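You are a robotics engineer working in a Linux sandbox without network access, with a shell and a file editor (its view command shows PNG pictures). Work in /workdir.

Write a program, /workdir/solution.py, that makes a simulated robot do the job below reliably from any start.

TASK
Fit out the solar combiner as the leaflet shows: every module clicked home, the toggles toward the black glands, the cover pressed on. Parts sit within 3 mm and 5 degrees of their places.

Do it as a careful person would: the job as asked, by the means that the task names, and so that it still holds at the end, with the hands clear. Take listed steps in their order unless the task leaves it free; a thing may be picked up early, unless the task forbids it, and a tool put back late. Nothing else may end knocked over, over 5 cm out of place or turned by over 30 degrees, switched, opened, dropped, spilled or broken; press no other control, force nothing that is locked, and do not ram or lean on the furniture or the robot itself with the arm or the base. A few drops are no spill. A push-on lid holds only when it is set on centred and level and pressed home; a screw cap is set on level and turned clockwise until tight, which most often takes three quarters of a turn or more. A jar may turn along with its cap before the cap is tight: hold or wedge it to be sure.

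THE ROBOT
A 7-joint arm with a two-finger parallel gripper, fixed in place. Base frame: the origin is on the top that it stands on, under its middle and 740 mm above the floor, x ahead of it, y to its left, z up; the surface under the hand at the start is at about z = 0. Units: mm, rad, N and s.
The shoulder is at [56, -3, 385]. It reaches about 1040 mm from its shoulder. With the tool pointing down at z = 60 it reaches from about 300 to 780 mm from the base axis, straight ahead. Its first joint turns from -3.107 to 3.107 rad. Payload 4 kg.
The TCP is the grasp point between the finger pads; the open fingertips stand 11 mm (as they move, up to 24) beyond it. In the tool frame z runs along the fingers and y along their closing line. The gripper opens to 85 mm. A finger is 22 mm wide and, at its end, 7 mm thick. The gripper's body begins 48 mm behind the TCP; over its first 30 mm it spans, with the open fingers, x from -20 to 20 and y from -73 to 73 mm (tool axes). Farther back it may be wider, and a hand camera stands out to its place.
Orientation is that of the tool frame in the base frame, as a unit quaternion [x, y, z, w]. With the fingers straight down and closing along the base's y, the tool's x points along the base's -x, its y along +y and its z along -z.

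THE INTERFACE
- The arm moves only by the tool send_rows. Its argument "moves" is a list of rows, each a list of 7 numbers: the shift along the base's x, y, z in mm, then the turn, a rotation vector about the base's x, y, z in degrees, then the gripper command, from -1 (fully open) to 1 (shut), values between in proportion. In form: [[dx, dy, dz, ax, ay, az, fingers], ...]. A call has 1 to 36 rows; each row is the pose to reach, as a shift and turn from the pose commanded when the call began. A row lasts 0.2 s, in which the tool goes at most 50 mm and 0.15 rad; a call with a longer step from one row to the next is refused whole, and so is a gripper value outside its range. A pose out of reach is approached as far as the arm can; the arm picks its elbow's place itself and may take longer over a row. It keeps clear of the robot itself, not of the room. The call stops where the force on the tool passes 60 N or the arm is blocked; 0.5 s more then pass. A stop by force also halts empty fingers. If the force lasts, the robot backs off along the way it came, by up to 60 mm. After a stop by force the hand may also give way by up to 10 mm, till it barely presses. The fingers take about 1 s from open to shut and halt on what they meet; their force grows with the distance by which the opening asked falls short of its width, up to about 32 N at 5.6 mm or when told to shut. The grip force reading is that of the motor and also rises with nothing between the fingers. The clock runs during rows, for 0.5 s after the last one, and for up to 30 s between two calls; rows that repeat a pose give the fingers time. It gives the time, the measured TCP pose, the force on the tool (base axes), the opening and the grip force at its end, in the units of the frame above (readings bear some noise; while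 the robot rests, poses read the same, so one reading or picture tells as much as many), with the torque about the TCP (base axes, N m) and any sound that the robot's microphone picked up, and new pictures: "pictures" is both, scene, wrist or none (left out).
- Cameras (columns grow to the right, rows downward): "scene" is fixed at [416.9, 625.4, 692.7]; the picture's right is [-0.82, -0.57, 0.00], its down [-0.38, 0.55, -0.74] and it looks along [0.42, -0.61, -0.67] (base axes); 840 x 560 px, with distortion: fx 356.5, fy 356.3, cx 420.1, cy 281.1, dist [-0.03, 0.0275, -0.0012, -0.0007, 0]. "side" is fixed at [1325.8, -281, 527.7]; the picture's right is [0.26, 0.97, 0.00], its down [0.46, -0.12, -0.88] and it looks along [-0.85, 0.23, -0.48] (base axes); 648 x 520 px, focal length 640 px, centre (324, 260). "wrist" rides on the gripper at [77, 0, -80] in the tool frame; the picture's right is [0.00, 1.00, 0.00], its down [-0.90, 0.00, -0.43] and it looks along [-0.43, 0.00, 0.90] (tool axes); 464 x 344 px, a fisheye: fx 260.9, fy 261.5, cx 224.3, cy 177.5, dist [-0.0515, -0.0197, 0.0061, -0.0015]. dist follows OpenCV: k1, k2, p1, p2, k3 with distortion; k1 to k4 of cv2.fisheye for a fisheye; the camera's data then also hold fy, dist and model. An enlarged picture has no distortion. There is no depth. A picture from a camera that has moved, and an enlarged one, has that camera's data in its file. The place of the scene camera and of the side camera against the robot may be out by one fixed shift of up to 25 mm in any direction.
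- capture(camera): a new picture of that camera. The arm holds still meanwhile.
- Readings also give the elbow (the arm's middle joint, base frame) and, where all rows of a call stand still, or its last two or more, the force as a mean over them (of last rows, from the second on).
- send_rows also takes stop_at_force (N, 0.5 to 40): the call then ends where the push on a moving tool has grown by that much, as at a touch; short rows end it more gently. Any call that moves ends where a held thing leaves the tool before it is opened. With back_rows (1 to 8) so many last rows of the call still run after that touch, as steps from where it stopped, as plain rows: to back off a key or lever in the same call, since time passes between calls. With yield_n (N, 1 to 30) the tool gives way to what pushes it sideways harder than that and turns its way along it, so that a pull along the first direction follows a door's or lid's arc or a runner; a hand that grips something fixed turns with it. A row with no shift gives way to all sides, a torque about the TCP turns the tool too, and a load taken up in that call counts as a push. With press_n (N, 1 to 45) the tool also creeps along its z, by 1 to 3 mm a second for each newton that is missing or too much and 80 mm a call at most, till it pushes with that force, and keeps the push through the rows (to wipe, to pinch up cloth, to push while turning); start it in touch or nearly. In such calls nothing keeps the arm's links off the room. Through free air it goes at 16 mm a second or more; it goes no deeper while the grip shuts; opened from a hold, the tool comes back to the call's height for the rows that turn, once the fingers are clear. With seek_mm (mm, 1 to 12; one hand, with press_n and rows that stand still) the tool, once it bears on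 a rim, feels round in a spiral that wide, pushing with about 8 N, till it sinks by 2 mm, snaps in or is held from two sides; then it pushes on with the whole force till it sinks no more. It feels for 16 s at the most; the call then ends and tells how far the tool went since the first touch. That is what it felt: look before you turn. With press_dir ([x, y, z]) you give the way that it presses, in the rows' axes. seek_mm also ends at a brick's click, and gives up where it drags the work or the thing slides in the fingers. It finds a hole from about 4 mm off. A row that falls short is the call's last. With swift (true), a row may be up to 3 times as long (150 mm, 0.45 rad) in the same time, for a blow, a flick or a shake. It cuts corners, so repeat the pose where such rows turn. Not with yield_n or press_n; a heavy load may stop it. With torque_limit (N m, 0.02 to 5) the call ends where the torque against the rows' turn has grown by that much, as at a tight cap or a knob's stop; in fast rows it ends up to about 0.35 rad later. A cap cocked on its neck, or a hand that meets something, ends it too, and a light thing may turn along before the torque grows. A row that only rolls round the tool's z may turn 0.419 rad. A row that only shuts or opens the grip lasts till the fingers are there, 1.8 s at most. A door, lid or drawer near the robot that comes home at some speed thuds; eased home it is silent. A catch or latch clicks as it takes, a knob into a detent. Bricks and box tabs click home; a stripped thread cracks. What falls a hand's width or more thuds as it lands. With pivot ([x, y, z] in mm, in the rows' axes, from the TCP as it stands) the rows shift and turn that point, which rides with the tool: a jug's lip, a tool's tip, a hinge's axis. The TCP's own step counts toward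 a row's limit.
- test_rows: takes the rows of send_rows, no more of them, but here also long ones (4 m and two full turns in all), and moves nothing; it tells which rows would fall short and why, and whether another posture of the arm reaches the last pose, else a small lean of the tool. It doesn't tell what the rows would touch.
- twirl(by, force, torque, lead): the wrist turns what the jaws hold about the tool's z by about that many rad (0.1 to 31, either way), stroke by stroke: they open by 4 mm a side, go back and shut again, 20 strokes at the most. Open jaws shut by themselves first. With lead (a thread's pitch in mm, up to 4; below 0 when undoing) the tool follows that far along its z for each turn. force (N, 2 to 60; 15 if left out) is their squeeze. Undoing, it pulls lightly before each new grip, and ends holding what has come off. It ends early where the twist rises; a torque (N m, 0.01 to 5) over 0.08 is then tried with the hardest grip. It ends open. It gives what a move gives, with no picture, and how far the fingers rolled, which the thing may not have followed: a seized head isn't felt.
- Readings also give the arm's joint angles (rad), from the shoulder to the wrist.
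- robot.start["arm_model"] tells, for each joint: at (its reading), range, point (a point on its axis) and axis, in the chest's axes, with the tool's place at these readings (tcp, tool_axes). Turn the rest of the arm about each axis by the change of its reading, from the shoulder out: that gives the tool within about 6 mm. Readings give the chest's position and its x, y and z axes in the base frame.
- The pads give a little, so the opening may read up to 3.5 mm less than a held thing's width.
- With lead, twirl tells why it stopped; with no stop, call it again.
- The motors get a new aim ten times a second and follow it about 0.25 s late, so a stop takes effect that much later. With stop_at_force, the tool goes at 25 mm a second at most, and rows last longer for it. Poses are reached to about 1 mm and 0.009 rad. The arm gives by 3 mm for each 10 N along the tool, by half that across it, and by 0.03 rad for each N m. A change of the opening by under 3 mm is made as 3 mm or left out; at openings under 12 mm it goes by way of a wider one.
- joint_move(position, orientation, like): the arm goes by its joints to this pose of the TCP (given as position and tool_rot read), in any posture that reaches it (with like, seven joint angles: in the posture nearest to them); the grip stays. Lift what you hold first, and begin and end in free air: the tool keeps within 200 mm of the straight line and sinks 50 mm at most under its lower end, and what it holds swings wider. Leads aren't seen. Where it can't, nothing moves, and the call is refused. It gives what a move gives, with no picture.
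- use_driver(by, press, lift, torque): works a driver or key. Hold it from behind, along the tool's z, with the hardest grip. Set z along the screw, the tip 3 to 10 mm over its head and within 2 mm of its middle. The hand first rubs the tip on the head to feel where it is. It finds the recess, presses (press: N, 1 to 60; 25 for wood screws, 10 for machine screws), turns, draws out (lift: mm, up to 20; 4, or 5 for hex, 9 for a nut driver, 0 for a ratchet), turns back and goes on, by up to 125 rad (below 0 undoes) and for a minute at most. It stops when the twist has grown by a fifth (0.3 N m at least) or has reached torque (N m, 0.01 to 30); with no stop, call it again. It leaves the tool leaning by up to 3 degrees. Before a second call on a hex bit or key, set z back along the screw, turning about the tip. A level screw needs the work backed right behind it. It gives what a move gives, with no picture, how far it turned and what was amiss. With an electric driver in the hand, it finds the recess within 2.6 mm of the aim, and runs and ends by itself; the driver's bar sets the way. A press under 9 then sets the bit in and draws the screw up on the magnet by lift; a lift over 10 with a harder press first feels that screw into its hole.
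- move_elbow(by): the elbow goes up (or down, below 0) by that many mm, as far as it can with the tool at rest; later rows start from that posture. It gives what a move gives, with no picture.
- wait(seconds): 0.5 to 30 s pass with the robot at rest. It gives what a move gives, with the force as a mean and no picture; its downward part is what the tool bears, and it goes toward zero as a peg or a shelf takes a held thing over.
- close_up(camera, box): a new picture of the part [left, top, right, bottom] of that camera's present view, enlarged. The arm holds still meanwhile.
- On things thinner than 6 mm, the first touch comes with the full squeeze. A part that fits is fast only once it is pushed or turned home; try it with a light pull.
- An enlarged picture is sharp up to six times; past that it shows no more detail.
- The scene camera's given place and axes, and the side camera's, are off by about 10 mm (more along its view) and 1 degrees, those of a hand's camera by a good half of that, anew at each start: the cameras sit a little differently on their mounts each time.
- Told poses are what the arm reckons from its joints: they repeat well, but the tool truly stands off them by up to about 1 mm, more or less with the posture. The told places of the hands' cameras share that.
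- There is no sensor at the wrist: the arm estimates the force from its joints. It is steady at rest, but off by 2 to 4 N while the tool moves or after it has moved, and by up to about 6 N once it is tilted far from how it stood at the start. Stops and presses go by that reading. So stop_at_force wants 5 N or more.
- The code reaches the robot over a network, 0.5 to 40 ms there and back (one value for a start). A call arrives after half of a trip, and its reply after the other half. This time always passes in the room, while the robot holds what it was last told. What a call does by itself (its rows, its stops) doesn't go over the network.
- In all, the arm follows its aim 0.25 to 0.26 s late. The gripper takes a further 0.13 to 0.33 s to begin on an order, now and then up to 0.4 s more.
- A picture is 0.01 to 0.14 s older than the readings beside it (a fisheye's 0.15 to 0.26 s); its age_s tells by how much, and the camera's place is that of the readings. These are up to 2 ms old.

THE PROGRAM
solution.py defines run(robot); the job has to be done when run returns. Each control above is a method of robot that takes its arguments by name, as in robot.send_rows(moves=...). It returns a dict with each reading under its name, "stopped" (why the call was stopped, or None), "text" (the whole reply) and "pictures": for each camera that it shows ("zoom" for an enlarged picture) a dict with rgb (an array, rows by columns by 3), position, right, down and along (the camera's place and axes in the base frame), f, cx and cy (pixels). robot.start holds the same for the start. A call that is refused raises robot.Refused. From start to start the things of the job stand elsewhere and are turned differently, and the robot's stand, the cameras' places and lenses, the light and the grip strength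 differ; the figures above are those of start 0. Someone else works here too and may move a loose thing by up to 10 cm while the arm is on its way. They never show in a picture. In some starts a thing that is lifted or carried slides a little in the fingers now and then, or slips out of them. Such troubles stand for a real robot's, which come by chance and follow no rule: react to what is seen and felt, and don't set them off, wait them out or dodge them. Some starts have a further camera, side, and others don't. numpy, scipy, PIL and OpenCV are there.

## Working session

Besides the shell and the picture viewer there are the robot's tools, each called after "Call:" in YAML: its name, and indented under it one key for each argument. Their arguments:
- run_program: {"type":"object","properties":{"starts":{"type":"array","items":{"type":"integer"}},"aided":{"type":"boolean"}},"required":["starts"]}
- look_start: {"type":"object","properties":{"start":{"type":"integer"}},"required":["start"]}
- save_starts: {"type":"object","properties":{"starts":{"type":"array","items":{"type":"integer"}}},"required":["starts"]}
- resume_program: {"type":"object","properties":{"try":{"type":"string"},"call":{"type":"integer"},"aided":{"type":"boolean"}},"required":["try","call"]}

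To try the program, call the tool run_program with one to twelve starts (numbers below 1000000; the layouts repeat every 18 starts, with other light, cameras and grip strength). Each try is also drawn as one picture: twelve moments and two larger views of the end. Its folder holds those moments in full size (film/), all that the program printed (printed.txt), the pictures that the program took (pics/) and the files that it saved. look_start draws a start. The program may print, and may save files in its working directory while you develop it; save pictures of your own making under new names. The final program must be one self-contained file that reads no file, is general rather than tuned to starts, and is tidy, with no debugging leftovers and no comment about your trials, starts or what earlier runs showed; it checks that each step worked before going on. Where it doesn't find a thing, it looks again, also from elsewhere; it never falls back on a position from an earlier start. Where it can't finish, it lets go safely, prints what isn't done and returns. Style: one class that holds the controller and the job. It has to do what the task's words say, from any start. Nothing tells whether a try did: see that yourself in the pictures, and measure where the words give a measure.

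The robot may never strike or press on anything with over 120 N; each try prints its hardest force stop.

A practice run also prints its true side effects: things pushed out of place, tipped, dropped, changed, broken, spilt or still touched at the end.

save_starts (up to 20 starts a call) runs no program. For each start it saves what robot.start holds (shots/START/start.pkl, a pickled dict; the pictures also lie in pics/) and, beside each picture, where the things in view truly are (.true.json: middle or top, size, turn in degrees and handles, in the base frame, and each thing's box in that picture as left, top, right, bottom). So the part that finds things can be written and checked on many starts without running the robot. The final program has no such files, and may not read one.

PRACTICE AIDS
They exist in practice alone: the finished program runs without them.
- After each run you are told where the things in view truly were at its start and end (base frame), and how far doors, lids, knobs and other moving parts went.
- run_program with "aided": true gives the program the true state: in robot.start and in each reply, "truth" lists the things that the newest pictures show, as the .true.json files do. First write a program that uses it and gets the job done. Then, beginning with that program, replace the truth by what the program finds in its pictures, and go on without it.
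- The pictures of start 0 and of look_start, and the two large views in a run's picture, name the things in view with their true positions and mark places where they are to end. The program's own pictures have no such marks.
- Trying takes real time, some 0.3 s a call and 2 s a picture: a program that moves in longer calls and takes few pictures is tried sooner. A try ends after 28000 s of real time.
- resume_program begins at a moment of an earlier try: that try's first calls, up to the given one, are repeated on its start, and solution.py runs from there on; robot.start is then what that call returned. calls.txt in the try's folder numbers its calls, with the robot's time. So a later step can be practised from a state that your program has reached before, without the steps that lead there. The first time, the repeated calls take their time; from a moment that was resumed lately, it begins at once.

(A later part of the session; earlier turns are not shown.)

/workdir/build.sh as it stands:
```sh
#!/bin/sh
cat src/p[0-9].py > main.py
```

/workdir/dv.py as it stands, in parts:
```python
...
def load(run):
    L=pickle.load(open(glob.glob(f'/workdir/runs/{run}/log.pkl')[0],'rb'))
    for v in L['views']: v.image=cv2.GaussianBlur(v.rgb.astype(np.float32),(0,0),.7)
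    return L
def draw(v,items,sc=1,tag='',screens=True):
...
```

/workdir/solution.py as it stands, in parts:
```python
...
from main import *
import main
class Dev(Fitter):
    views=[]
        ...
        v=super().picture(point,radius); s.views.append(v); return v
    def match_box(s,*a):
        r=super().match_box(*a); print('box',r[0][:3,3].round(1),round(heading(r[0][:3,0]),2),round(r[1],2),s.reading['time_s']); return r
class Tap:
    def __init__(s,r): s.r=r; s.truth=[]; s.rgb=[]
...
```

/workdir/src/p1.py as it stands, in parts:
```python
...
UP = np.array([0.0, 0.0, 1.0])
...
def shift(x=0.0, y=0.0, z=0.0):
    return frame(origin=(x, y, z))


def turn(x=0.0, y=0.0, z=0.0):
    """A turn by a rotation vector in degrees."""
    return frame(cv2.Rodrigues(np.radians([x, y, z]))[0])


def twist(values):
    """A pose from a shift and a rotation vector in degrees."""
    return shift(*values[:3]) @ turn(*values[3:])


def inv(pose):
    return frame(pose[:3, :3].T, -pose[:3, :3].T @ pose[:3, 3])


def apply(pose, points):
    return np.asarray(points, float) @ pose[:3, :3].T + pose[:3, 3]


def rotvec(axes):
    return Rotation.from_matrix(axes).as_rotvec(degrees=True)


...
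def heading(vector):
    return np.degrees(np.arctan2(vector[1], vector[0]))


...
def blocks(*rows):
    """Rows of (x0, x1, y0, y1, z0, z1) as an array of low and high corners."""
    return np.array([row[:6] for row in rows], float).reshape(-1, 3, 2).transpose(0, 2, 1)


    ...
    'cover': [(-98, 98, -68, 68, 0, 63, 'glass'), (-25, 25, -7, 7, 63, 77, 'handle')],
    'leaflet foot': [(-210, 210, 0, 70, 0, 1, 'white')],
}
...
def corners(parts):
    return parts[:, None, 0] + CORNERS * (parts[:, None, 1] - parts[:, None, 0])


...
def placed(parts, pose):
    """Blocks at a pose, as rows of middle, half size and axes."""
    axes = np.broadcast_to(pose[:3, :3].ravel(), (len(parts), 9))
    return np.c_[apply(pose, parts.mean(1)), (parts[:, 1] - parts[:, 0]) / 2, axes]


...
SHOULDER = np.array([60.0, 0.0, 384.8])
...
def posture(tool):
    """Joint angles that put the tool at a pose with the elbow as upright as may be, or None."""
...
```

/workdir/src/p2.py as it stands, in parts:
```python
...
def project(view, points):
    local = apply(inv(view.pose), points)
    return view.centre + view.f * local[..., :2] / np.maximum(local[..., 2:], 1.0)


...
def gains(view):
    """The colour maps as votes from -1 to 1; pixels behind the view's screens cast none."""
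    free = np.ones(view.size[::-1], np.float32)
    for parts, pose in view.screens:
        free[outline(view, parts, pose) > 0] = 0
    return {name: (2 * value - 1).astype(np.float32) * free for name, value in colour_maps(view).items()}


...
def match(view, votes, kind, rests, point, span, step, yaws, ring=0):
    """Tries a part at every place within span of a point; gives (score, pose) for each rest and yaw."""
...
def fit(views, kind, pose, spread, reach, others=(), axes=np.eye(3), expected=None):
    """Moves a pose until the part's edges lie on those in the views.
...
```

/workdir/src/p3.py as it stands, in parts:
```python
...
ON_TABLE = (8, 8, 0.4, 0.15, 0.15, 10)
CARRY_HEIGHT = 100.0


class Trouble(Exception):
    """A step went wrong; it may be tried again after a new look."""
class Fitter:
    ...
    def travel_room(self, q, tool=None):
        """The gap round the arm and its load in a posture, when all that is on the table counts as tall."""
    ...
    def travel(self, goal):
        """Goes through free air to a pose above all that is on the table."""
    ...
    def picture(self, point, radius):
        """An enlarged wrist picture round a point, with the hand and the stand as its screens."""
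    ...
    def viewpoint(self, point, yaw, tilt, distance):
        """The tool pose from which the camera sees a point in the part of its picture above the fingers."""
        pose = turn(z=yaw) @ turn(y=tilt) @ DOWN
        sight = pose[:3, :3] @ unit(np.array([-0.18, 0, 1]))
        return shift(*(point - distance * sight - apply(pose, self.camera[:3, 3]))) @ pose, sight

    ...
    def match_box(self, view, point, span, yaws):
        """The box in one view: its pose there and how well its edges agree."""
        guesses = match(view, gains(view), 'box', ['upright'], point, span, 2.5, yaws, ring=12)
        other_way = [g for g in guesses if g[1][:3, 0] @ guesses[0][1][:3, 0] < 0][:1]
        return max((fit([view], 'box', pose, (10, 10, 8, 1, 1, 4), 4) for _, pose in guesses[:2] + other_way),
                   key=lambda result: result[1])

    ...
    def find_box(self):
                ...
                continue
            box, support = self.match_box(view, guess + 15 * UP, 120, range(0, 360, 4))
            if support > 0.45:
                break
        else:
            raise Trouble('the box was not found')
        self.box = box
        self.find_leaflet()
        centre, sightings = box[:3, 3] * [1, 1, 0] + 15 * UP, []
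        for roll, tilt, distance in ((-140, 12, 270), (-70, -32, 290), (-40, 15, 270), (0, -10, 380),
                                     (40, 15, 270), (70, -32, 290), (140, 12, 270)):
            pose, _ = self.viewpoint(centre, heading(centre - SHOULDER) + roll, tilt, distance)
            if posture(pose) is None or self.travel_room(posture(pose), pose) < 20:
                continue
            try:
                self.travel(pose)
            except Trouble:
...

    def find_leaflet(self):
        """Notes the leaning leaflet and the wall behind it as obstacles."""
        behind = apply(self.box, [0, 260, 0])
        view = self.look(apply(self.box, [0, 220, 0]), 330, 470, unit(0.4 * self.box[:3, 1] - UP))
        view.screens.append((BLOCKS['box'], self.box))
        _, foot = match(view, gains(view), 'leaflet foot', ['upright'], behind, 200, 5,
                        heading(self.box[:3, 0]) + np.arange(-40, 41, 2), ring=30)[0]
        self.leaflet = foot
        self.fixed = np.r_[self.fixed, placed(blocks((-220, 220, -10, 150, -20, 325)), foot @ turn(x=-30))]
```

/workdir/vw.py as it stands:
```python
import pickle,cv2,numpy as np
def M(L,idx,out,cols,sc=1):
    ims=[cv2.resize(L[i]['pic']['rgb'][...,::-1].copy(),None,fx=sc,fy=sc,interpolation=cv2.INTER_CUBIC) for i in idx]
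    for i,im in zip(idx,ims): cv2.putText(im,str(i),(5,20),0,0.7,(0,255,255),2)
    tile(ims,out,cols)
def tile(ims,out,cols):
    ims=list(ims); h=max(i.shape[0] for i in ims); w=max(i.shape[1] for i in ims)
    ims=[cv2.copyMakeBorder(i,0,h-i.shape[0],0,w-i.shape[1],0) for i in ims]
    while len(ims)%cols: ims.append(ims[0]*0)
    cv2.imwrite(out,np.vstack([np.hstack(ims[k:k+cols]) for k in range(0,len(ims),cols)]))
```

View /workdir/v/a.png

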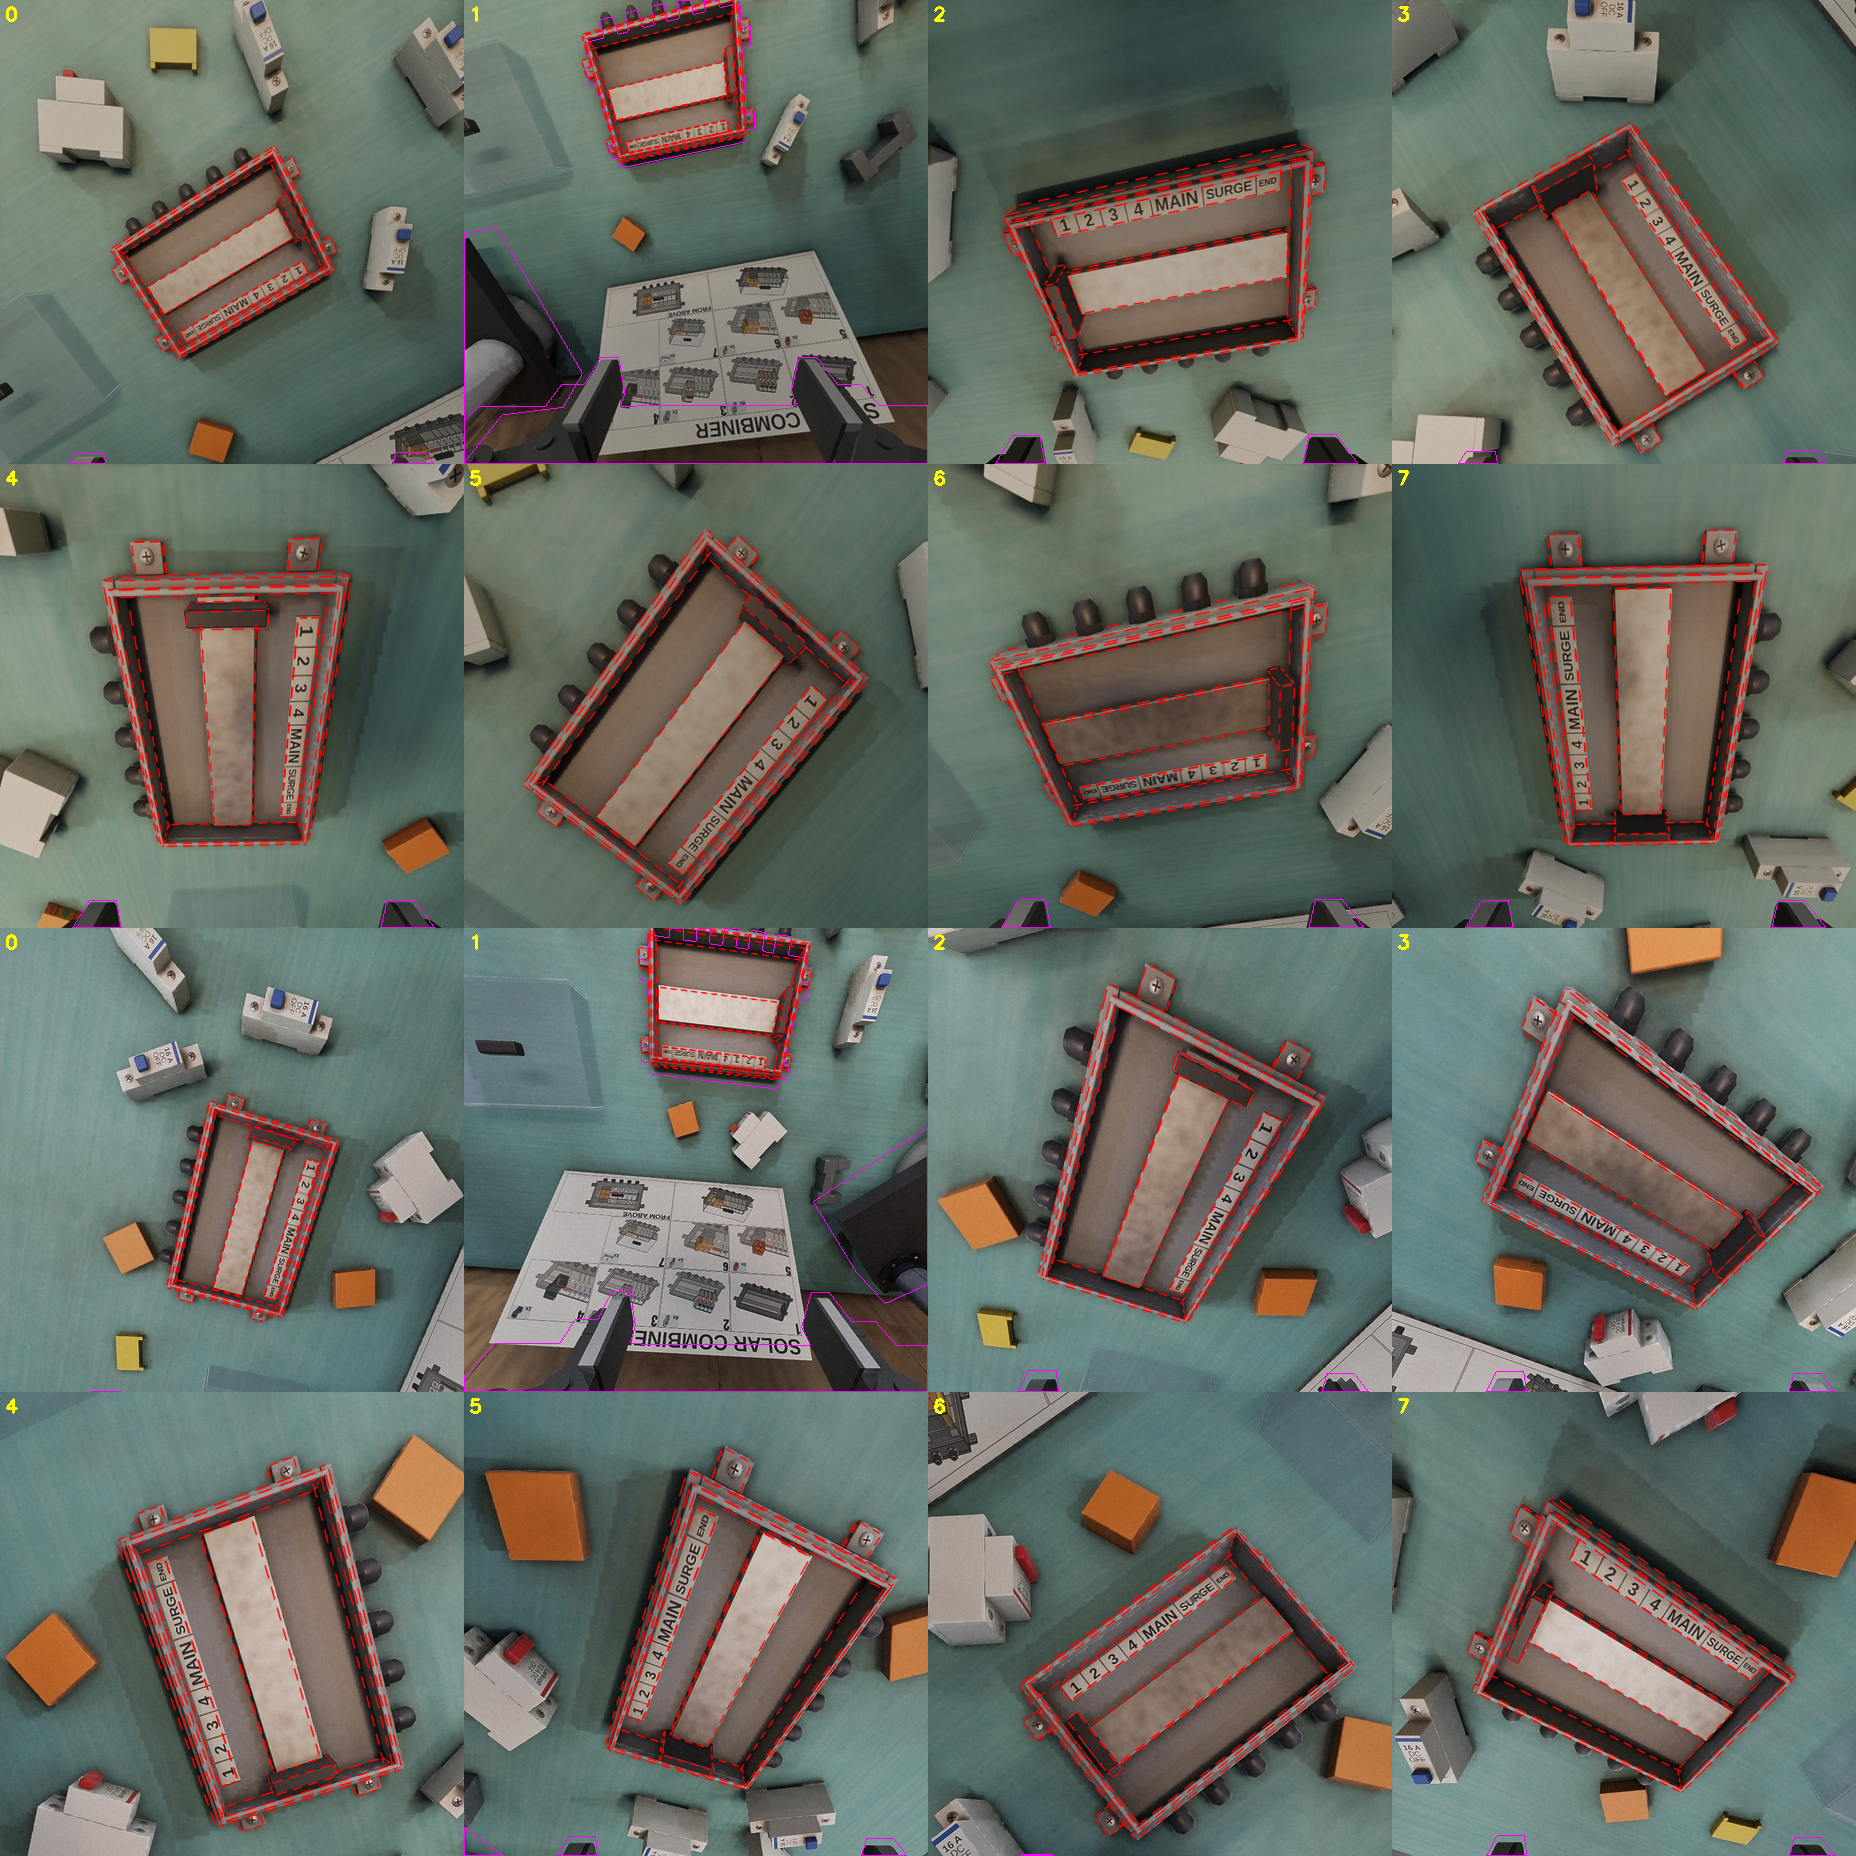

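```bash
cd /workdir && python3 - <<'E'
s=open('src/p1.py').read()
s=s.replace("[(-210, 210, 0, 70, 0, 1, 'white')]","[(-250, 250, -50, 50, -1, 0, 'table'), (-210, 210, 0, 50, 0, 1, 'white')]")
open('src/p1.py','w').write(s)
s=open('src/p3.py').read()
s=s.replace("np.arange(-40, 41, 2), ring=30)[0]","np.arange(-40, 41, 2))[0]")
a=s.index("        centre, sightings = box"); b=s.index("    def find_leaflet")
s=s[:a]+'''        centre, views, poses = box[:3, 3] * [1, 1, 0] + 15 * UP, [], []
        for roll, tilt, distance in ((-140, 12, 270), (-70, -32, 290), (-40, 15, 270), (0, -10, 380),
                                     (40, 15, 270), (70, -32, 290), (140, 12, 270)):
            pose, _ = self.viewpoint(centre, heading(centre - SHOULDER) + roll, tilt, distance)
            if posture(pose) is None or self.travel_room(posture(pose), pose) < 20:
                continue
            try:
                self.travel(pose)
            except Trouble:
                continue
            view = self.picture(centre, 135)
            seen, support = self.match_box(view, centre, 35, heading(box[:3, 0]) + np.arange(-3, 3.1, 1))
            if support > 0.45:
                views.append(view)
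                poses.append(seen)
        if len(views) < 3:
            raise Trouble('too few good views of the box')
        self.mount, self.box = calibrate(views, poses)

'''+s[b:]
open('src/p3.py','w').write(s)
s=open('src/p2.py').read()
s+='''
def calibrate(views, poses):
    """The wrist camera's true seat on its mount and the box's pose, from the box as each view shows it."""
    level = shift(*poses[0][:2, 3]) @ turn(z=heading(poses[0][:3, 0]))
    marks = corners(blocks((-70, 70, -45, 45, 5, 30)))[0]
    best = np.zeros(12)
    for reach in (2.5, 1.5, None):
        relative = [inv(view.pose) @ pose for view, pose in zip(views, poses)]

        def misses(x):
            gaps = [apply(view.told @ twist(x[:6]) @ seen, marks) - apply(level @ twist(x[6:]), marks)
                    for view, seen in zip(views, relative)]
            return np.r_[np.ravel(gaps) / 1.2, x / [8, 8, 8, 1, 1, 1, 30, 30, 0.4, 0.1, 0.1, 3]]

        best = least_squares(misses, best, loss='soft_l1').x
        mount, box = twist(best[:6]), level @ twist(best[6:])
        for view in views:
            view.pose = view.told @ mount
        if reach:
            poses = [fit([view], 'box', box, (2, 2, 2, 0.4, 0.4, 0.4), reach)[0] for view in views]
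    return mount, box

'''
open('src/p2.py','w').write(s)
E
./build.sh; cat > t2.py <<'E'
from dv import *
ims=[]
for r in ('011_start14','011_start10'):
  for off in (0,-.5,.5):
    L=load(r); V=L['views'][2:L['n']]
    for v in L['views']: v.centre=v.centre+off; v.pose=v.told@L['mount']
    m,b=calibrate(V,[L['box']]*len(V))
    print(off,m[:3,3],rotvec(m[:3,:3]),b[:3,3],heading(b[:3,0]))
    F=[fit([v],'box',b,(2,2,2,.4,.4,.4),1.5) for v in V]
    A=np.array([np.r_[(inv(b)@p)[:3,3],rotvec((inv(b)@p)[:3,:3]),s] for p,s in F])
    print(A if off==0 else '',A.std(0))
  v=L['views'][1]
  sc,foot=match(v,gains(v),'leaflet foot',['upright'],apply(b,[0,260,0]),200,5,heading(b[:3,0])+np.arange(-40,41,2))[0]
  print(sc,foot[:3,3],heading(foot[:3,0]))
  im=draw(v,[('leaflet foot',foot)],2)
  for a in (20,25,30,35):
    for u in project(v,apply(foot@turn(x=-a),[[sx*210,0,z] for sx in(-1,1) for z in (0,100,200,297)])): cv2.circle(im,tuple((u*2).astype(int)),2,(0,255,a*7),-1)
  ims.append(im)
tile(ims,'v/a.png',2)
E
python3 t2.py
```

```text
0 [-4.61  0.19 -0.91] [0.44 0.08 0.05] [479.95 345.38  -0.35] 179.8321019864653
[[-0.07  0.06  0.14  0.03 -0.03  0.03  0.88]
 [ 0.28 -0.17 -0.05 -0.16 -0.01  0.05  0.87]
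 [-0.25  0.03 -0.11 -0.    0.04 -0.03  0.95]
 [-0.01  0.16 -0.27  0.05 -0.06 -0.01  0.97]
 [ 0.09 -0.21 -0.08 -0.03 -0.02 -0.01  0.86]
 [-0.01  0.05  0.05  0.01  0.01 -0.02  0.96]] [0.16 0.13 0.13 0.07 0.03 0.03 0.05]
-0.5 [-4.78  0.14 -0.83] [ 0.49  0.06 -0.01] [479.94 345.4   -0.31] 179.8977892775616
 [0.17 0.1  0.12 0.06 0.03 0.02 0.05]
0.5 [-4.37  0.34 -0.98] [0.4  0.09 0.09] [479.95 345.36  -0.38] 179.78000405943448
 [0.16 0.17 0.13 0.08 0.04 0.04 0.05]
46153.424072265625 [488.98  70.9    1.  ] 179.78000405943448
0 [-12.49  -4.24  -0.01] [-0.12  0.5  -0.8 ] [469.62 194.46  -0.18] 45.638077409917
[[-0.11  0.15 -0.27  0.15  0.22  0.06  0.94]
 [-0.07 -0.43  0.04 -0.11  0.08  0.06  0.9 ]
 [-0.28  1.12 -0.16 -0.03 -0.03 -0.02  0.73]
 [ 0.25 -0.29 -0.02 -0.15 -0.2   0.04  0.92]
 [ 0.3  -0.34  0.41 -0.09 -0.31 -0.2   0.91]
 [-0.1  -0.03 -0.14  0.24 -0.01  0.06  0.92]] [0.21 0.52 0.22 0.14 0.17 0.09 0.07]
-0.5 [-12.63  -4.41   0.1 ] [-0.08  0.46 -0.79] [469.61 194.5   -0.18] 45.628745417115105
 [0.2  0.57 0.17 0.15 0.18 0.11 0.06]
0.5 [-12.3   -4.    -0.07] [-0.15  0.53 -0.77] [469.6  194.45  -0.18] 45.598342409586394
 [0.23 0.55 0.24 0.14 0.18 0.09 0.06]
43921.55456542969 [334.05 401.07   1.  ] 43.598342409586394
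```

View /workdir/v/a.png

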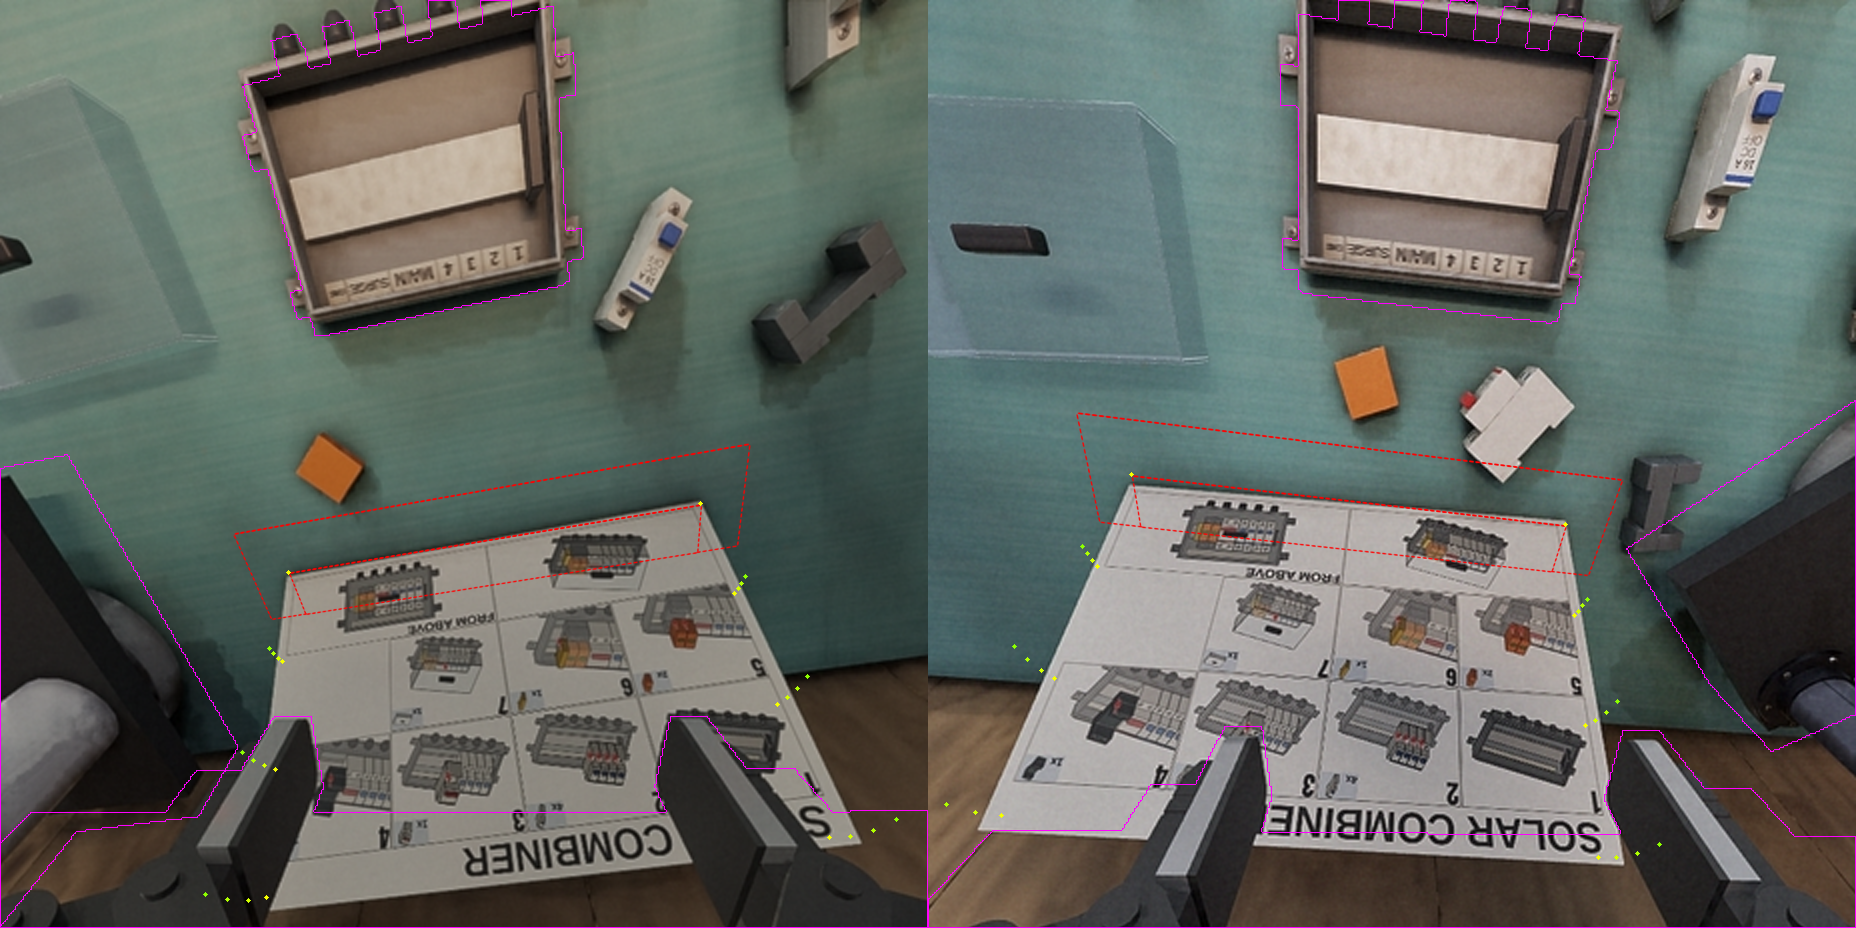

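```bash
cd /workdir && python3 - <<'E'
s=open('src/p3.py').read()
s=s.replace("""        for roll, tilt, distance in ((-140, 12, 270), (-70, -32, 290), (-40, 15, 270), (0, -10, 380),
                                     (40, 15, 270), (70, -32, 290), (140, 12, 270)):
            pose, _ = self.viewpoint(centre, heading(centre - SHOULDER) + roll, tilt, distance)
""","""        for roll, tilt, distance, aside in CALIBRATION_VIEWS:
            pose = self.viewpoint(centre, heading(centre - SHOULDER) + roll, tilt, distance)[0] @ shift(y=aside)
""")
s=s.replace("CARRY_HEIGHT = 100.0\n","""CARRY_HEIGHT = 100.0
CALIBRATION_VIEWS = ((-150, 5, 270, 0), (-90, -10, 270, 100), (-70, -32, 290, 0), (-10, -5, 290, -120),
                     (0, 15, 270, 0), (10, -5, 290, 120), (70, -32, 290, 0), (90, -10, 270, -100), (150, 5, 270, 0))
""")
s=s.replace("placed(blocks((-220, 220, -10, 150, -20, 325)), foot @ turn(x=-30))]","placed(blocks((-220, 220, -8, 150, -20, 330)), foot @ turn(x=-33))]")
open('src/p3.py','w').write(s)
s=open('solution.py').read()
s=s.replace("""    def match_box(s,*a):
        r=super().match_box(*a); print('box',r[0][:3,3].round(1),round(heading(r[0][:3,0]),2),round(r[1],2),s.reading['time_s']); return r
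""","").replace("import main\n","np.set_printoptions(suppress=True)\n")
open('solution.py','w').write(s)
E
./build.sh
```

```text
(no output)
```

Call:
run_program:
  starts: [0,3,6,7,9,10,13,16,22,23,24,19]
  aided: true

```text
start 0: the program ran to its end; ended at 78 s after 59 calls; force stops 0; side effects: none; picture: runs/012_start0/film.png
truly, at the start (base frame, mm): string breaker middle [694.0, -57.0, 36.0], turned 139.0 degrees; string breaker middle [767.0, -79.0, 36.0], turned 155.0 degrees; string breaker middle [683.0, -270.0, 36.0], turned 119.0 degrees; string breaker middle [841.0, -169.0, 36.0], turned 112.0 degrees; main isolator middle [723.0, -346.0, 18.0], turned -42.0 degrees; surge base middle [574.0, -226.0, 18.0], turned 77.0 degrees; surge cartridge middle [443.0, -109.0, 9.0], turned -140.0 degrees; surge cartridge middle [357.0, 91.0, 9.0], turned -54.0 degrees; end stop middle [297.0, 149.0, 5.0], turned -161.0 degrees; clear cover middle [496.0, 224.0, 39.0], turned -110.0 degrees; leaflet middle [315.0, -278.0, 133.0], turned 127.0 degrees
truly, at the end (base frame, mm): string breaker middle [694.0, -57.0, 36.0], turned 139.0 degrees; string breaker middle [767.0, -79.0, 36.0], turned 155.0 degrees; string breaker middle [683.0, -270.0, 36.0], turned 119.0 degrees; string breaker middle [841.0, -169.0, 36.0], turned 112.0 degrees; main isolator middle [723.0, -346.0, 18.0], turned -42.0 degrees; surge base middle [574.0, -226.0, 18.0], turned 77.0 degrees; surge cartridge middle [443.0, -109.0, 9.0], turned -140.0 degrees; surge cartridge middle [357.0, 91.0, 9.0], turned -54.0 degrees; end stop middle [297.0, 149.0, 5.0], turned -161.0 degrees; clear cover middle [496.0, 224.0, 39.0], turned -110.0 degrees
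mount [ 1.51 -3.64 -0.75] [-0.14  0.75  0.44] box [510.24 -26.92  -4.48] [-0.   -0.06 -0.  ] 134.84
leaflet [ 400. -221.    1.] 127.0
77.8

start 3: the program ran to its end; ended at 85 s after 58 calls; force stops 0; side effects: none; picture: runs/012_start3/film.png
truly, at the start (base frame, mm): string breaker middle [369.0, 50.0, 36.0], turned 49.0 degrees; string breaker middle [464.0, -43.0, 36.0], turned 27.0 degrees; string breaker middle [390.0, -99.0, 36.0], turned 31.0 degrees; string breaker middle [371.0, -150.0, 36.0], turned 54.0 degrees; main isolator middle [589.0, -23.0, 18.0], turned 149.0 degrees; surge base middle [260.0, 100.0, 18.0], turned 122.0 degrees; surge cartridge middle [325.0, 186.0, 9.0], turned -21.0 degrees; surge cartridge middle [774.0, 130.0, 9.0], turned -173.0 degrees; end stop middle [676.0, 264.0, 5.0], turned 147.0 degrees; clear cover middle [619.0, 386.0, 39.0], turned 56.0 degrees
truly, at the end (base frame, mm): string breaker middle [369.0, 50.0, 36.0], turned 49.0 degrees; string breaker middle [464.0, -43.0, 36.0], turned 27.0 degrees; string breaker middle [390.0, -99.0, 36.0], turned 31.0 degrees; string breaker middle [371.0, -150.0, 36.0], turned 54.0 degrees; main isolator middle [589.0, -23.0, 18.0], turned 149.0 degrees; surge base middle [260.0, 100.0, 18.0], turned 122.0 degrees; surge cartridge middle [325.0, 186.0, 9.0], turned -21.0 degrees; surge cartridge middle [774.0, 130.0, 9.0], turned -173.0 degrees; end stop middle [676.0, 264.0, 5.0], turned 147.0 degrees; clear cover middle [619.0, 386.0, 39.0], turned 56.0 degrees
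mount [-4.36 -9.23 -2.2 ] [ 0.33  0.54 -0.27] box [468.95 126.04  -3.44] [-0.    0.03  0.  ] 44.66
leaflet [349. 326.   1.] 44.0
84.5

start 6: the program ran to its end; ended at 86 s after 57 calls; force stops 0; side effects: none; picture: runs/012_start6/film.png
truly, at the start (base frame, mm): string breaker middle [321.0, 310.0, 36.0], turned 110.0 degrees; string breaker middle [196.0, 301.0, 36.0], turned 107.0 degrees; string breaker middle [263.0, 246.0, 36.0], turned 75.0 degrees; string breaker middle [246.0, 185.0, 36.0], turned 93.0 degrees; main isolator middle [-1.0, 471.0, 18.0], turned -71.0 degrees; surge base middle [103.0, 353.0, 18.0], turned -160.0 degrees; surge cartridge middle [362.0, 587.0, 9.0], turned -41.0 degrees; surge cartridge middle [363.0, 435.0, 9.0], turned 167.0 degrees; end stop middle [244.0, 780.0, 5.0], turned -15.0 degrees; clear cover middle [80.0, 744.0, 39.0], turned 56.0 degrees; leaflet middle [-198.0, 471.0, 133.0], turned 90.0 degrees
truly, at the end (base frame, mm): string breaker middle [321.0, 310.0, 36.0], turned 110.0 degrees; string breaker middle [196.0, 301.0, 36.0], turned 107.0 degrees; string breaker middle [263.0, 246.0, 36.0], turned 75.0 degrees; string breaker middle [246.0, 185.0, 36.0], turned 93.0 degrees; main isolator middle [-1.0, 471.0, 18.0], turned -71.0 degrees; surge base middle [103.0, 353.0, 18.0], turned -160.0 degrees; surge cartridge middle [362.0, 587.0, 9.0], turned -41.0 degrees; surge cartridge middle [363.0, 435.0, 9.0], turned 167.0 degrees; end stop middle [244.0, 780.0, 5.0], turned -15.0 degrees; clear cover middle [80.0, 744.0, 39.0], turned 56.0 degrees
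mount [ 6.53 -1.68  3.49] [-0.21 -0.03 -1.99] box [194.25 470.74   0.79] [-0.   -0.02 -0.  ] 91.04
leaflet [-105.  472.    1.] 89.0
85.6

start 7: the program ran to its end; ended at 76 s after 58 calls; force stops 0; side effects: none; picture: runs/012_start7/film.png
truly, at the start (base frame, mm): string breaker middle [720.0, -26.0, 36.0], turned 145.0 degrees; string breaker middle [740.0, -103.0, 36.0], turned 162.0 degrees; string breaker middle [860.0, -171.0, 36.0], turned 98.0 degrees; string breaker middle [908.0, -251.0, 36.0], turned 103.0 degrees; main isolator middle [720.0, -300.0, 18.0], turned 33.0 degrees; surge base middle [655.0, -415.0, 18.0], turned -86.0 degrees; surge cartridge middle [434.0, 148.0, 9.0], turned -24.0 degrees; surge cartridge middle [520.0, 214.0, 9.0], turned 31.0 degrees; end stop middle [642.0, 122.0, 5.0], turned 137.0 degrees; clear cover middle [347.0, 63.0, 39.0], turned 132.0 degrees; leaflet middle [316.0, -271.0, 133.0], turned 150.0 degrees
truly, at the end (base frame, mm): string breaker middle [720.0, -26.0, 36.0], turned 145.0 degrees; string breaker middle [740.0, -103.0, 36.0], turned 162.0 degrees; string breaker middle [860.0, -171.0, 36.0], turned 98.0 degrees; string breaker middle [908.0, -251.0, 36.0], turned 103.0 degrees; main isolator middle [720.0, -300.0, 18.0], turned 33.0 degrees; surge base middle [655.0, -415.0, 18.0], turned -86.0 degrees; surge cartridge middle [434.0, 148.0, 9.0], turned -24.0 degrees; surge cartridge middle [520.0, 214.0, 9.0], turned 31.0 degrees; end stop middle [642.0, 122.0, 5.0], turned 137.0 degrees; clear cover middle [347.0, 63.0, 39.0], turned 132.0 degrees
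mount [1.84 0.96 2.66] [ 0.33  0.24 -0.24] box [584.37 -96.54  -0.91] [-0.01  0.03  0.  ] 134.9
leaflet [ 369. -190.    1.] 149.0
76.4

start 9: the program ran to its end; ended at 86 s after 58 calls; force stops 0; side effects: none; picture: runs/012_start9/film.png
truly, at the start (base frame, mm): string breaker middle [617.0, 214.0, 36.0], turned -159.0 degrees; string breaker middle [671.0, 216.0, 36.0], turned -176.0 degrees; string breaker middle [760.0, 165.0, 36.0], turned 157.0 degrees; string breaker middle [825.0, 355.0, 36.0], turned -152.0 degrees; main isolator middle [872.0, 126.0, 18.0], turned -51.0 degrees; surge base middle [699.0, 396.0, 18.0], turned 75.0 degrees; surge cartridge middle [283.0, 364.0, 9.0], turned 137.0 degrees; surge cartridge middle [593.0, 388.0, 9.0], turned -5.0 degrees; end stop middle [508.0, 413.0, 5.0], turned 89.0 degrees; clear cover middle [261.0, 174.0, 39.0], turned -174.0 degrees; leaflet middle [505.0, -83.0, 133.0], turned 172.0 degrees
truly, at the end (base frame, mm): string breaker middle [617.0, 214.0, 36.0], turned -159.0 degrees; string breaker middle [671.0, 216.0, 36.0], turned -176.0 degrees; string breaker middle [760.0, 165.0, 36.0], turned 157.0 degrees; string breaker middle [825.0, 355.0, 36.0], turned -152.0 degrees; main isolator middle [872.0, 126.0, 18.0], turned -51.0 degrees; surge base middle [699.0, 396.0, 18.0], turned 75.0 degrees; surge cartridge middle [283.0, 364.0, 9.0], turned 137.0 degrees; surge cartridge middle [593.0, 388.0, 9.0], turned -5.0 degrees; end stop middle [508.0, 413.0, 5.0], turned 89.0 degrees; clear cover middle [261.0, 174.0, 39.0], turned -174.0 degrees
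mount [-1.6   0.55  6.37] [ 0.2   0.74 -0.46] box [479.31 244.06   0.26] [ 0.01  0.   -0.  ] -179.84
leaflet [512.  12.   1.] 171.0
85.7

start 10: the program ran to its end; ended at 81 s after 58 calls; force stops 0; side effects: none; picture: runs/012_start10/film.png
truly, at the start (base frame, mm): string breaker middle [477.0, 34.0, 36.0], turned 77.0 degrees; string breaker middle [355.0, 57.0, 36.0], turned 46.0 degrees; string breaker middle [438.0, -51.0, 36.0], turned 15.0 degrees; string breaker middle [207.0, -20.0, 36.0], turned 70.0 degrees; main isolator middle [311.0, 251.0, 18.0], turned 11.0 degrees; surge base middle [154.0, 184.0, 18.0], turned 53.0 degrees; surge cartridge middle [603.0, 158.0, 9.0], turned 175.0 degrees; surge cartridge middle [403.0, 325.0, 9.0], turned -114.0 degrees; end stop middle [676.0, 266.0, 5.0], turned -32.0 degrees; clear cover middle [617.0, 446.0, 39.0], turned 48.0 degrees
truly, at the end (base frame, mm): string breaker middle [477.0, 34.0, 36.0], turned 77.0 degrees; string breaker middle [355.0, 57.0, 36.0], turned 46.0 degrees; string breaker middle [438.0, -51.0, 36.0], turned 15.0 degrees; string breaker middle [207.0, -20.0, 36.0], turned 70.0 degrees; main isolator middle [311.0, 251.0, 18.0], turned 11.0 degrees; surge base middle [154.0, 184.0, 18.0], turned 53.0 degrees; surge cartridge middle [603.0, 158.0, 9.0], turned 175.0 degrees; surge cartridge middle [403.0, 325.0, 9.0], turned -114.0 degrees; end stop middle [676.0, 266.0, 5.0], turned -32.0 degrees; clear cover middle [617.0, 446.0, 39.0], turned 48.0 degrees
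mount [-9.67 -5.01 -0.56] [-0.34 -0.22 -0.41] box [469.58 194.17   0.05] [ 0.01  0.03 -0.  ] 45.0
leaflet [323. 398.   1.] 45.0
80.5

start 13: the program ran to its end; ended at 78 s after 59 calls; force stops 0; side effects: none; picture: runs/012_start13/film.png
truly, at the start (base frame, mm): string breaker middle [635.0, 31.0, 36.0], turned 118.0 degrees; string breaker middle [735.0, -17.0, 36.0], turned 153.0 degrees; string breaker middle [672.0, -118.0, 36.0], turned 155.0 degrees; string breaker middle [712.0, -283.0, 36.0], turned 126.0 degrees; main isolator middle [542.0, -269.0, 18.0], turned 6.0 degrees; surge base middle [811.0, -142.0, 18.0], turned 125.0 degrees; surge cartridge middle [374.0, 136.0, 9.0], turned -36.0 degrees; surge cartridge middle [431.0, 258.0, 9.0], turned -93.0 degrees; end stop middle [342.0, 206.0, 5.0], turned 59.0 degrees; clear cover middle [391.0, -140.0, 39.0], turned -42.0 degrees; leaflet middle [301.0, -321.0, 133.0], turned 134.0 degrees
truly, at the end (base frame, mm): string breaker middle [635.0, 31.0, 36.0], turned 118.0 degrees; string breaker middle [735.0, -17.0, 36.0], turned 153.0 degrees; string breaker middle [672.0, -118.0, 36.0], turned 155.0 degrees; string breaker middle [712.0, -283.0, 36.0], turned 126.0 degrees; main isolator middle [542.0, -269.0, 18.0], turned 6.0 degrees; surge base middle [811.0, -142.0, 18.0], turned 125.0 degrees; surge cartridge middle [374.0, 136.0, 9.0], turned -36.0 degrees; surge cartridge middle [431.0, 258.0, 9.0], turned -93.0 degrees; end stop middle [342.0, 206.0, 5.0], turned 59.0 degrees; clear cover middle [391.0, -140.0, 39.0], turned -42.0 degrees
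mount [ 2.44 -0.79 -3.64] [-0.   -0.09 -0.31] box [513.43 -24.9   -0.28] [-0.01  0.01  0.  ] 135.05
leaflet [ 384. -260.    1.] 131.0
77.5

start 16: the program ran to its end; ended at 83 s after 58 calls; force stops 0; side effects: none; picture: runs/012_start16/film.png
truly, at the start (base frame, mm): string breaker middle [468.0, -82.0, 36.0], turned 11.0 degrees; string breaker middle [389.0, -16.0, 36.0], turned 33.0 degrees; string breaker middle [398.0, -145.0, 36.0], turned 79.0 degrees; string breaker middle [248.0, -123.0, 36.0], turned 60.0 degrees; main isolator middle [631.0, -27.0, 18.0], turned 155.0 degrees; surge base middle [233.0, 70.0, 18.0], turned -121.0 degrees; surge cartridge middle [422.0, 288.0, 9.0], turned -81.0 degrees; surge cartridge middle [763.0, 200.0, 9.0], turned -10.0 degrees; end stop middle [725.0, 73.0, 5.0], turned -8.0 degrees; clear cover middle [635.0, 356.0, 39.0], turned 50.0 degrees
truly, at the end (base frame, mm): string breaker middle [468.0, -82.0, 36.0], turned 11.0 degrees; string breaker middle [389.0, -16.0, 36.0], turned 33.0 degrees; string breaker middle [398.0, -145.0, 36.0], turned 79.0 degrees; string breaker middle [248.0, -123.0, 36.0], turned 60.0 degrees; main isolator middle [631.0, -27.0, 18.0], turned 155.0 degrees; surge base middle [233.0, 70.0, 18.0], turned -121.0 degrees; surge cartridge middle [422.0, 288.0, 9.0], turned -81.0 degrees; surge cartridge middle [763.0, 200.0, 9.0], turned -10.0 degrees; end stop middle [725.0, 73.0, 5.0], turned -8.0 degrees; clear cover middle [635.0, 356.0, 39.0], turned 50.0 degrees
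mount [-4.42  0.37  6.63] [0.03 0.22 0.27] box [473.59 121.71  -5.17] [-0. -0. -0.] -135.4
leaflet [ 575. -262.    1.] -136.0
83.4

start 22: the program ran to its end; ended at 76 s after 58 calls; force stops 0; side effects: none; picture: runs/012_start22/film.png
truly, at the start (base frame, mm): string breaker middle [671.0, -144.0, 36.0], turned 130.0 degrees; string breaker middle [627.0, -257.0, 36.0], turned 124.0 degrees; string breaker middle [734.0, -149.0, 36.0], turned 132.0 degrees; string breaker middle [738.0, -383.0, 36.0], turned 165.0 degrees; main isolator middle [547.0, -365.0, 18.0], turned 63.0 degrees; surge base middle [830.0, -234.0, 18.0], turned 12.0 degrees; surge cartridge middle [530.0, -19.0, 9.0], turned -103.0 degrees; surge cartridge middle [425.0, -264.0, 9.0], turned 162.0 degrees; end stop middle [440.0, 70.0, 5.0], turned 163.0 degrees; clear cover middle [285.0, -66.0, 39.0], turned 100.0 degrees
truly, at the end (base frame, mm): string breaker middle [671.0, -144.0, 36.0], turned 130.0 degrees; string breaker middle [627.0, -257.0, 36.0], turned 124.0 degrees; string breaker middle [734.0, -149.0, 36.0], turned 132.0 degrees; string breaker middle [738.0, -383.0, 36.0], turned 165.0 degrees; main isolator middle [547.0, -365.0, 18.0], turned 63.0 degrees; surge base middle [830.0, -234.0, 18.0], turned 12.0 degrees; surge cartridge middle [530.0, -19.0, 9.0], turned -103.0 degrees; surge cartridge middle [425.0, -264.0, 9.0], turned 162.0 degrees; end stop middle [440.0, 70.0, 5.0], turned 163.0 degrees; clear cover middle [285.0, -66.0, 39.0], turned 100.0 degrees; leaflet middle [243.0, -407.0, 133.0], turned 140.0 degrees
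mount [-1.75 -1.5   1.5 ] [-0.03 -0.21 -0.17] box [ 512.96 -162.58   -0.11] [-0.    0.01  0.  ] -44.7
leaflet [896. -60.   1.] -45.0
76.1

start 23: the program ran to its end; ended at 71 s after 58 calls; force stops 0; side effects: none; picture: runs/012_start23/film.png
truly, at the start (base frame, mm): string breaker middle [640.0, -126.0, 36.0], turned 145.0 degrees; string breaker middle [638.0, -325.0, 36.0], turned 132.0 degrees; string breaker middle [695.0, -345.0, 36.0], turned 151.0 degrees; string breaker middle [713.0, -403.0, 36.0], turned 137.0 degrees; main isolator middle [527.0, -452.0, 18.0], turned -73.0 degrees; surge base middle [770.0, -506.0, 18.0], turned -96.0 degrees; surge cartridge middle [311.0, 80.0, 9.0], turned 11.0 degrees; surge cartridge middle [384.0, 3.0, 9.0], turned 40.0 degrees; end stop middle [554.0, 14.0, 5.0], turned -100.0 degrees; clear cover middle [257.0, -127.0, 39.0], turned 110.0 degrees; leaflet middle [297.0, -537.0, 133.0], turned 142.0 degrees
truly, at the end (base frame, mm): string breaker middle [640.0, -126.0, 36.0], turned 145.0 degrees; string breaker middle [638.0, -325.0, 36.0], turned 132.0 degrees; string breaker middle [695.0, -345.0, 36.0], turned 151.0 degrees; string breaker middle [713.0, -403.0, 36.0], turned 137.0 degrees; main isolator middle [527.0, -452.0, 18.0], turned -73.0 degrees; surge base middle [770.0, -506.0, 18.0], turned -96.0 degrees; surge cartridge middle [311.0, 80.0, 9.0], turned 11.0 degrees; surge cartridge middle [384.0, 3.0, 9.0], turned 40.0 degrees; end stop middle [554.0, 14.0, 5.0], turned -100.0 degrees; clear cover middle [257.0, -127.0, 39.0], turned 110.0 degrees; leaflet middle [297.0, -537.0, 133.0], turned 142.0 degrees
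mount [-4.65 10.62  4.13] [ 0.36 -0.4  -0.02] box [ 479.19 -199.65    0.36] [-0.01  0.01  0.  ] -45.01
leaflet [849. -95.   1.] -45.0
71.4

start 24: the program ran to its end; ended at 97 s after 53 calls; force stops 0; side effects: none; picture: runs/012_start24/film.png
truly, at the start (base frame, mm): string breaker middle [321.0, 310.0, 36.0], turned 110.0 degrees; string breaker middle [196.0, 301.0, 36.0], turned 107.0 degrees; string breaker middle [263.0, 246.0, 36.0], turned 75.0 degrees; string breaker middle [246.0, 185.0, 36.0], turned 93.0 degrees; main isolator middle [-1.0, 471.0, 18.0], turned -71.0 degrees; surge base middle [103.0, 353.0, 18.0], turned -160.0 degrees; surge cartridge middle [362.0, 587.0, 9.0], turned -41.0 degrees; surge cartridge middle [363.0, 435.0, 9.0], turned 167.0 degrees; end stop middle [244.0, 780.0, 5.0], turned -15.0 degrees; clear cover middle [80.0, 744.0, 39.0], turned 56.0 degrees; leaflet middle [-198.0, 471.0, 133.0], turned 90.0 degrees
truly, at the end (base frame, mm): string breaker middle [321.0, 310.0, 36.0], turned 110.0 degrees; string breaker middle [196.0, 301.0, 36.0], turned 107.0 degrees; string breaker middle [263.0, 246.0, 36.0], turned 75.0 degrees; string breaker middle [246.0, 185.0, 36.0], turned 93.0 degrees; main isolator middle [-1.0, 471.0, 18.0], turned -71.0 degrees; surge base middle [103.0, 353.0, 18.0], turned -160.0 degrees; surge cartridge middle [362.0, 587.0, 9.0], turned -41.0 degrees; surge cartridge middle [363.0, 435.0, 9.0], turned 167.0 degrees; end stop middle [244.0, 780.0, 5.0], turned -15.0 degrees; clear cover middle [80.0, 744.0, 39.0], turned 56.0 degrees
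mount [-9.9  -1.84 -0.66] [ 0.43 -0.6   0.07] box [195.59 470.86   0.09] [ 0.    0.01 -0.  ] -89.97
leaflet [550. 454.   1.] -90.0
97.2

start 19: the program ran to its end; ended at 88 s after 58 calls; force stops 0; side effects: none; picture: runs/012_start19/film.png
truly, at the start (base frame, mm): string breaker middle [649.0, 80.0, 36.0], turned -176.0 degrees; string breaker middle [672.0, 177.0, 36.0], turned 149.0 degrees; string breaker middle [660.0, 278.0, 36.0], turned 163.0 degrees; string breaker middle [731.0, 63.0, 36.0], turned -148.0 degrees; main isolator middle [388.0, 280.0, 18.0], turned 104.0 degrees; surge base middle [520.0, 10.0, 18.0], turned 65.0 degrees; surge cartridge middle [135.0, 269.0, 9.0], turned -139.0 degrees; surge cartridge middle [511.0, 288.0, 9.0], turned -160.0 degrees; end stop middle [432.0, 26.0, 5.0], turned 41.0 degrees; clear cover middle [270.0, 29.0, 39.0], turned -159.0 degrees
truly, at the end (base frame, mm): string breaker middle [649.0, 80.0, 36.0], turned -176.0 degrees; string breaker middle [672.0, 177.0, 36.0], turned 149.0 degrees; string breaker middle [660.0, 278.0, 36.0], turned 163.0 degrees; string breaker middle [731.0, 63.0, 36.0], turned -148.0 degrees; main isolator middle [388.0, 280.0, 18.0], turned 104.0 degrees; surge base middle [520.0, 10.0, 18.0], turned 65.0 degrees; surge cartridge middle [135.0, 269.0, 9.0], turned -139.0 degrees; surge cartridge middle [511.0, 288.0, 9.0], turned -160.0 degrees; end stop middle [432.0, 26.0, 5.0], turned 41.0 degrees; clear cover middle [270.0, 29.0, 39.0], turned -159.0 degrees; leaflet middle [552.0, -189.0, 133.0], turned 179.0 degrees
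mount [-7.75 -0.72 -3.7 ] [-0.44 -0.21  0.15] box [479.48 147.49  -0.41] [-0.01  0.01  0.  ] 0.78
leaflet [658. 490.   1.] 0.0
87.7
```

```bash
cd /workdir && cat > t2.py <<'E'
from dv import *
ims=[]
for s in (0,3,6,16):
    L=load(f'012_start{s}')
    for i in (0,2,6):
        v=L['views'][i]; v.pose=v.told@L['mount']; ims.append(draw(v,[('box',L['box'])],1.33,tag=(s,i),screens=False))
tile(ims,'v/a.png',3)
E
python3 t2.py
```

```text
(no output)
```

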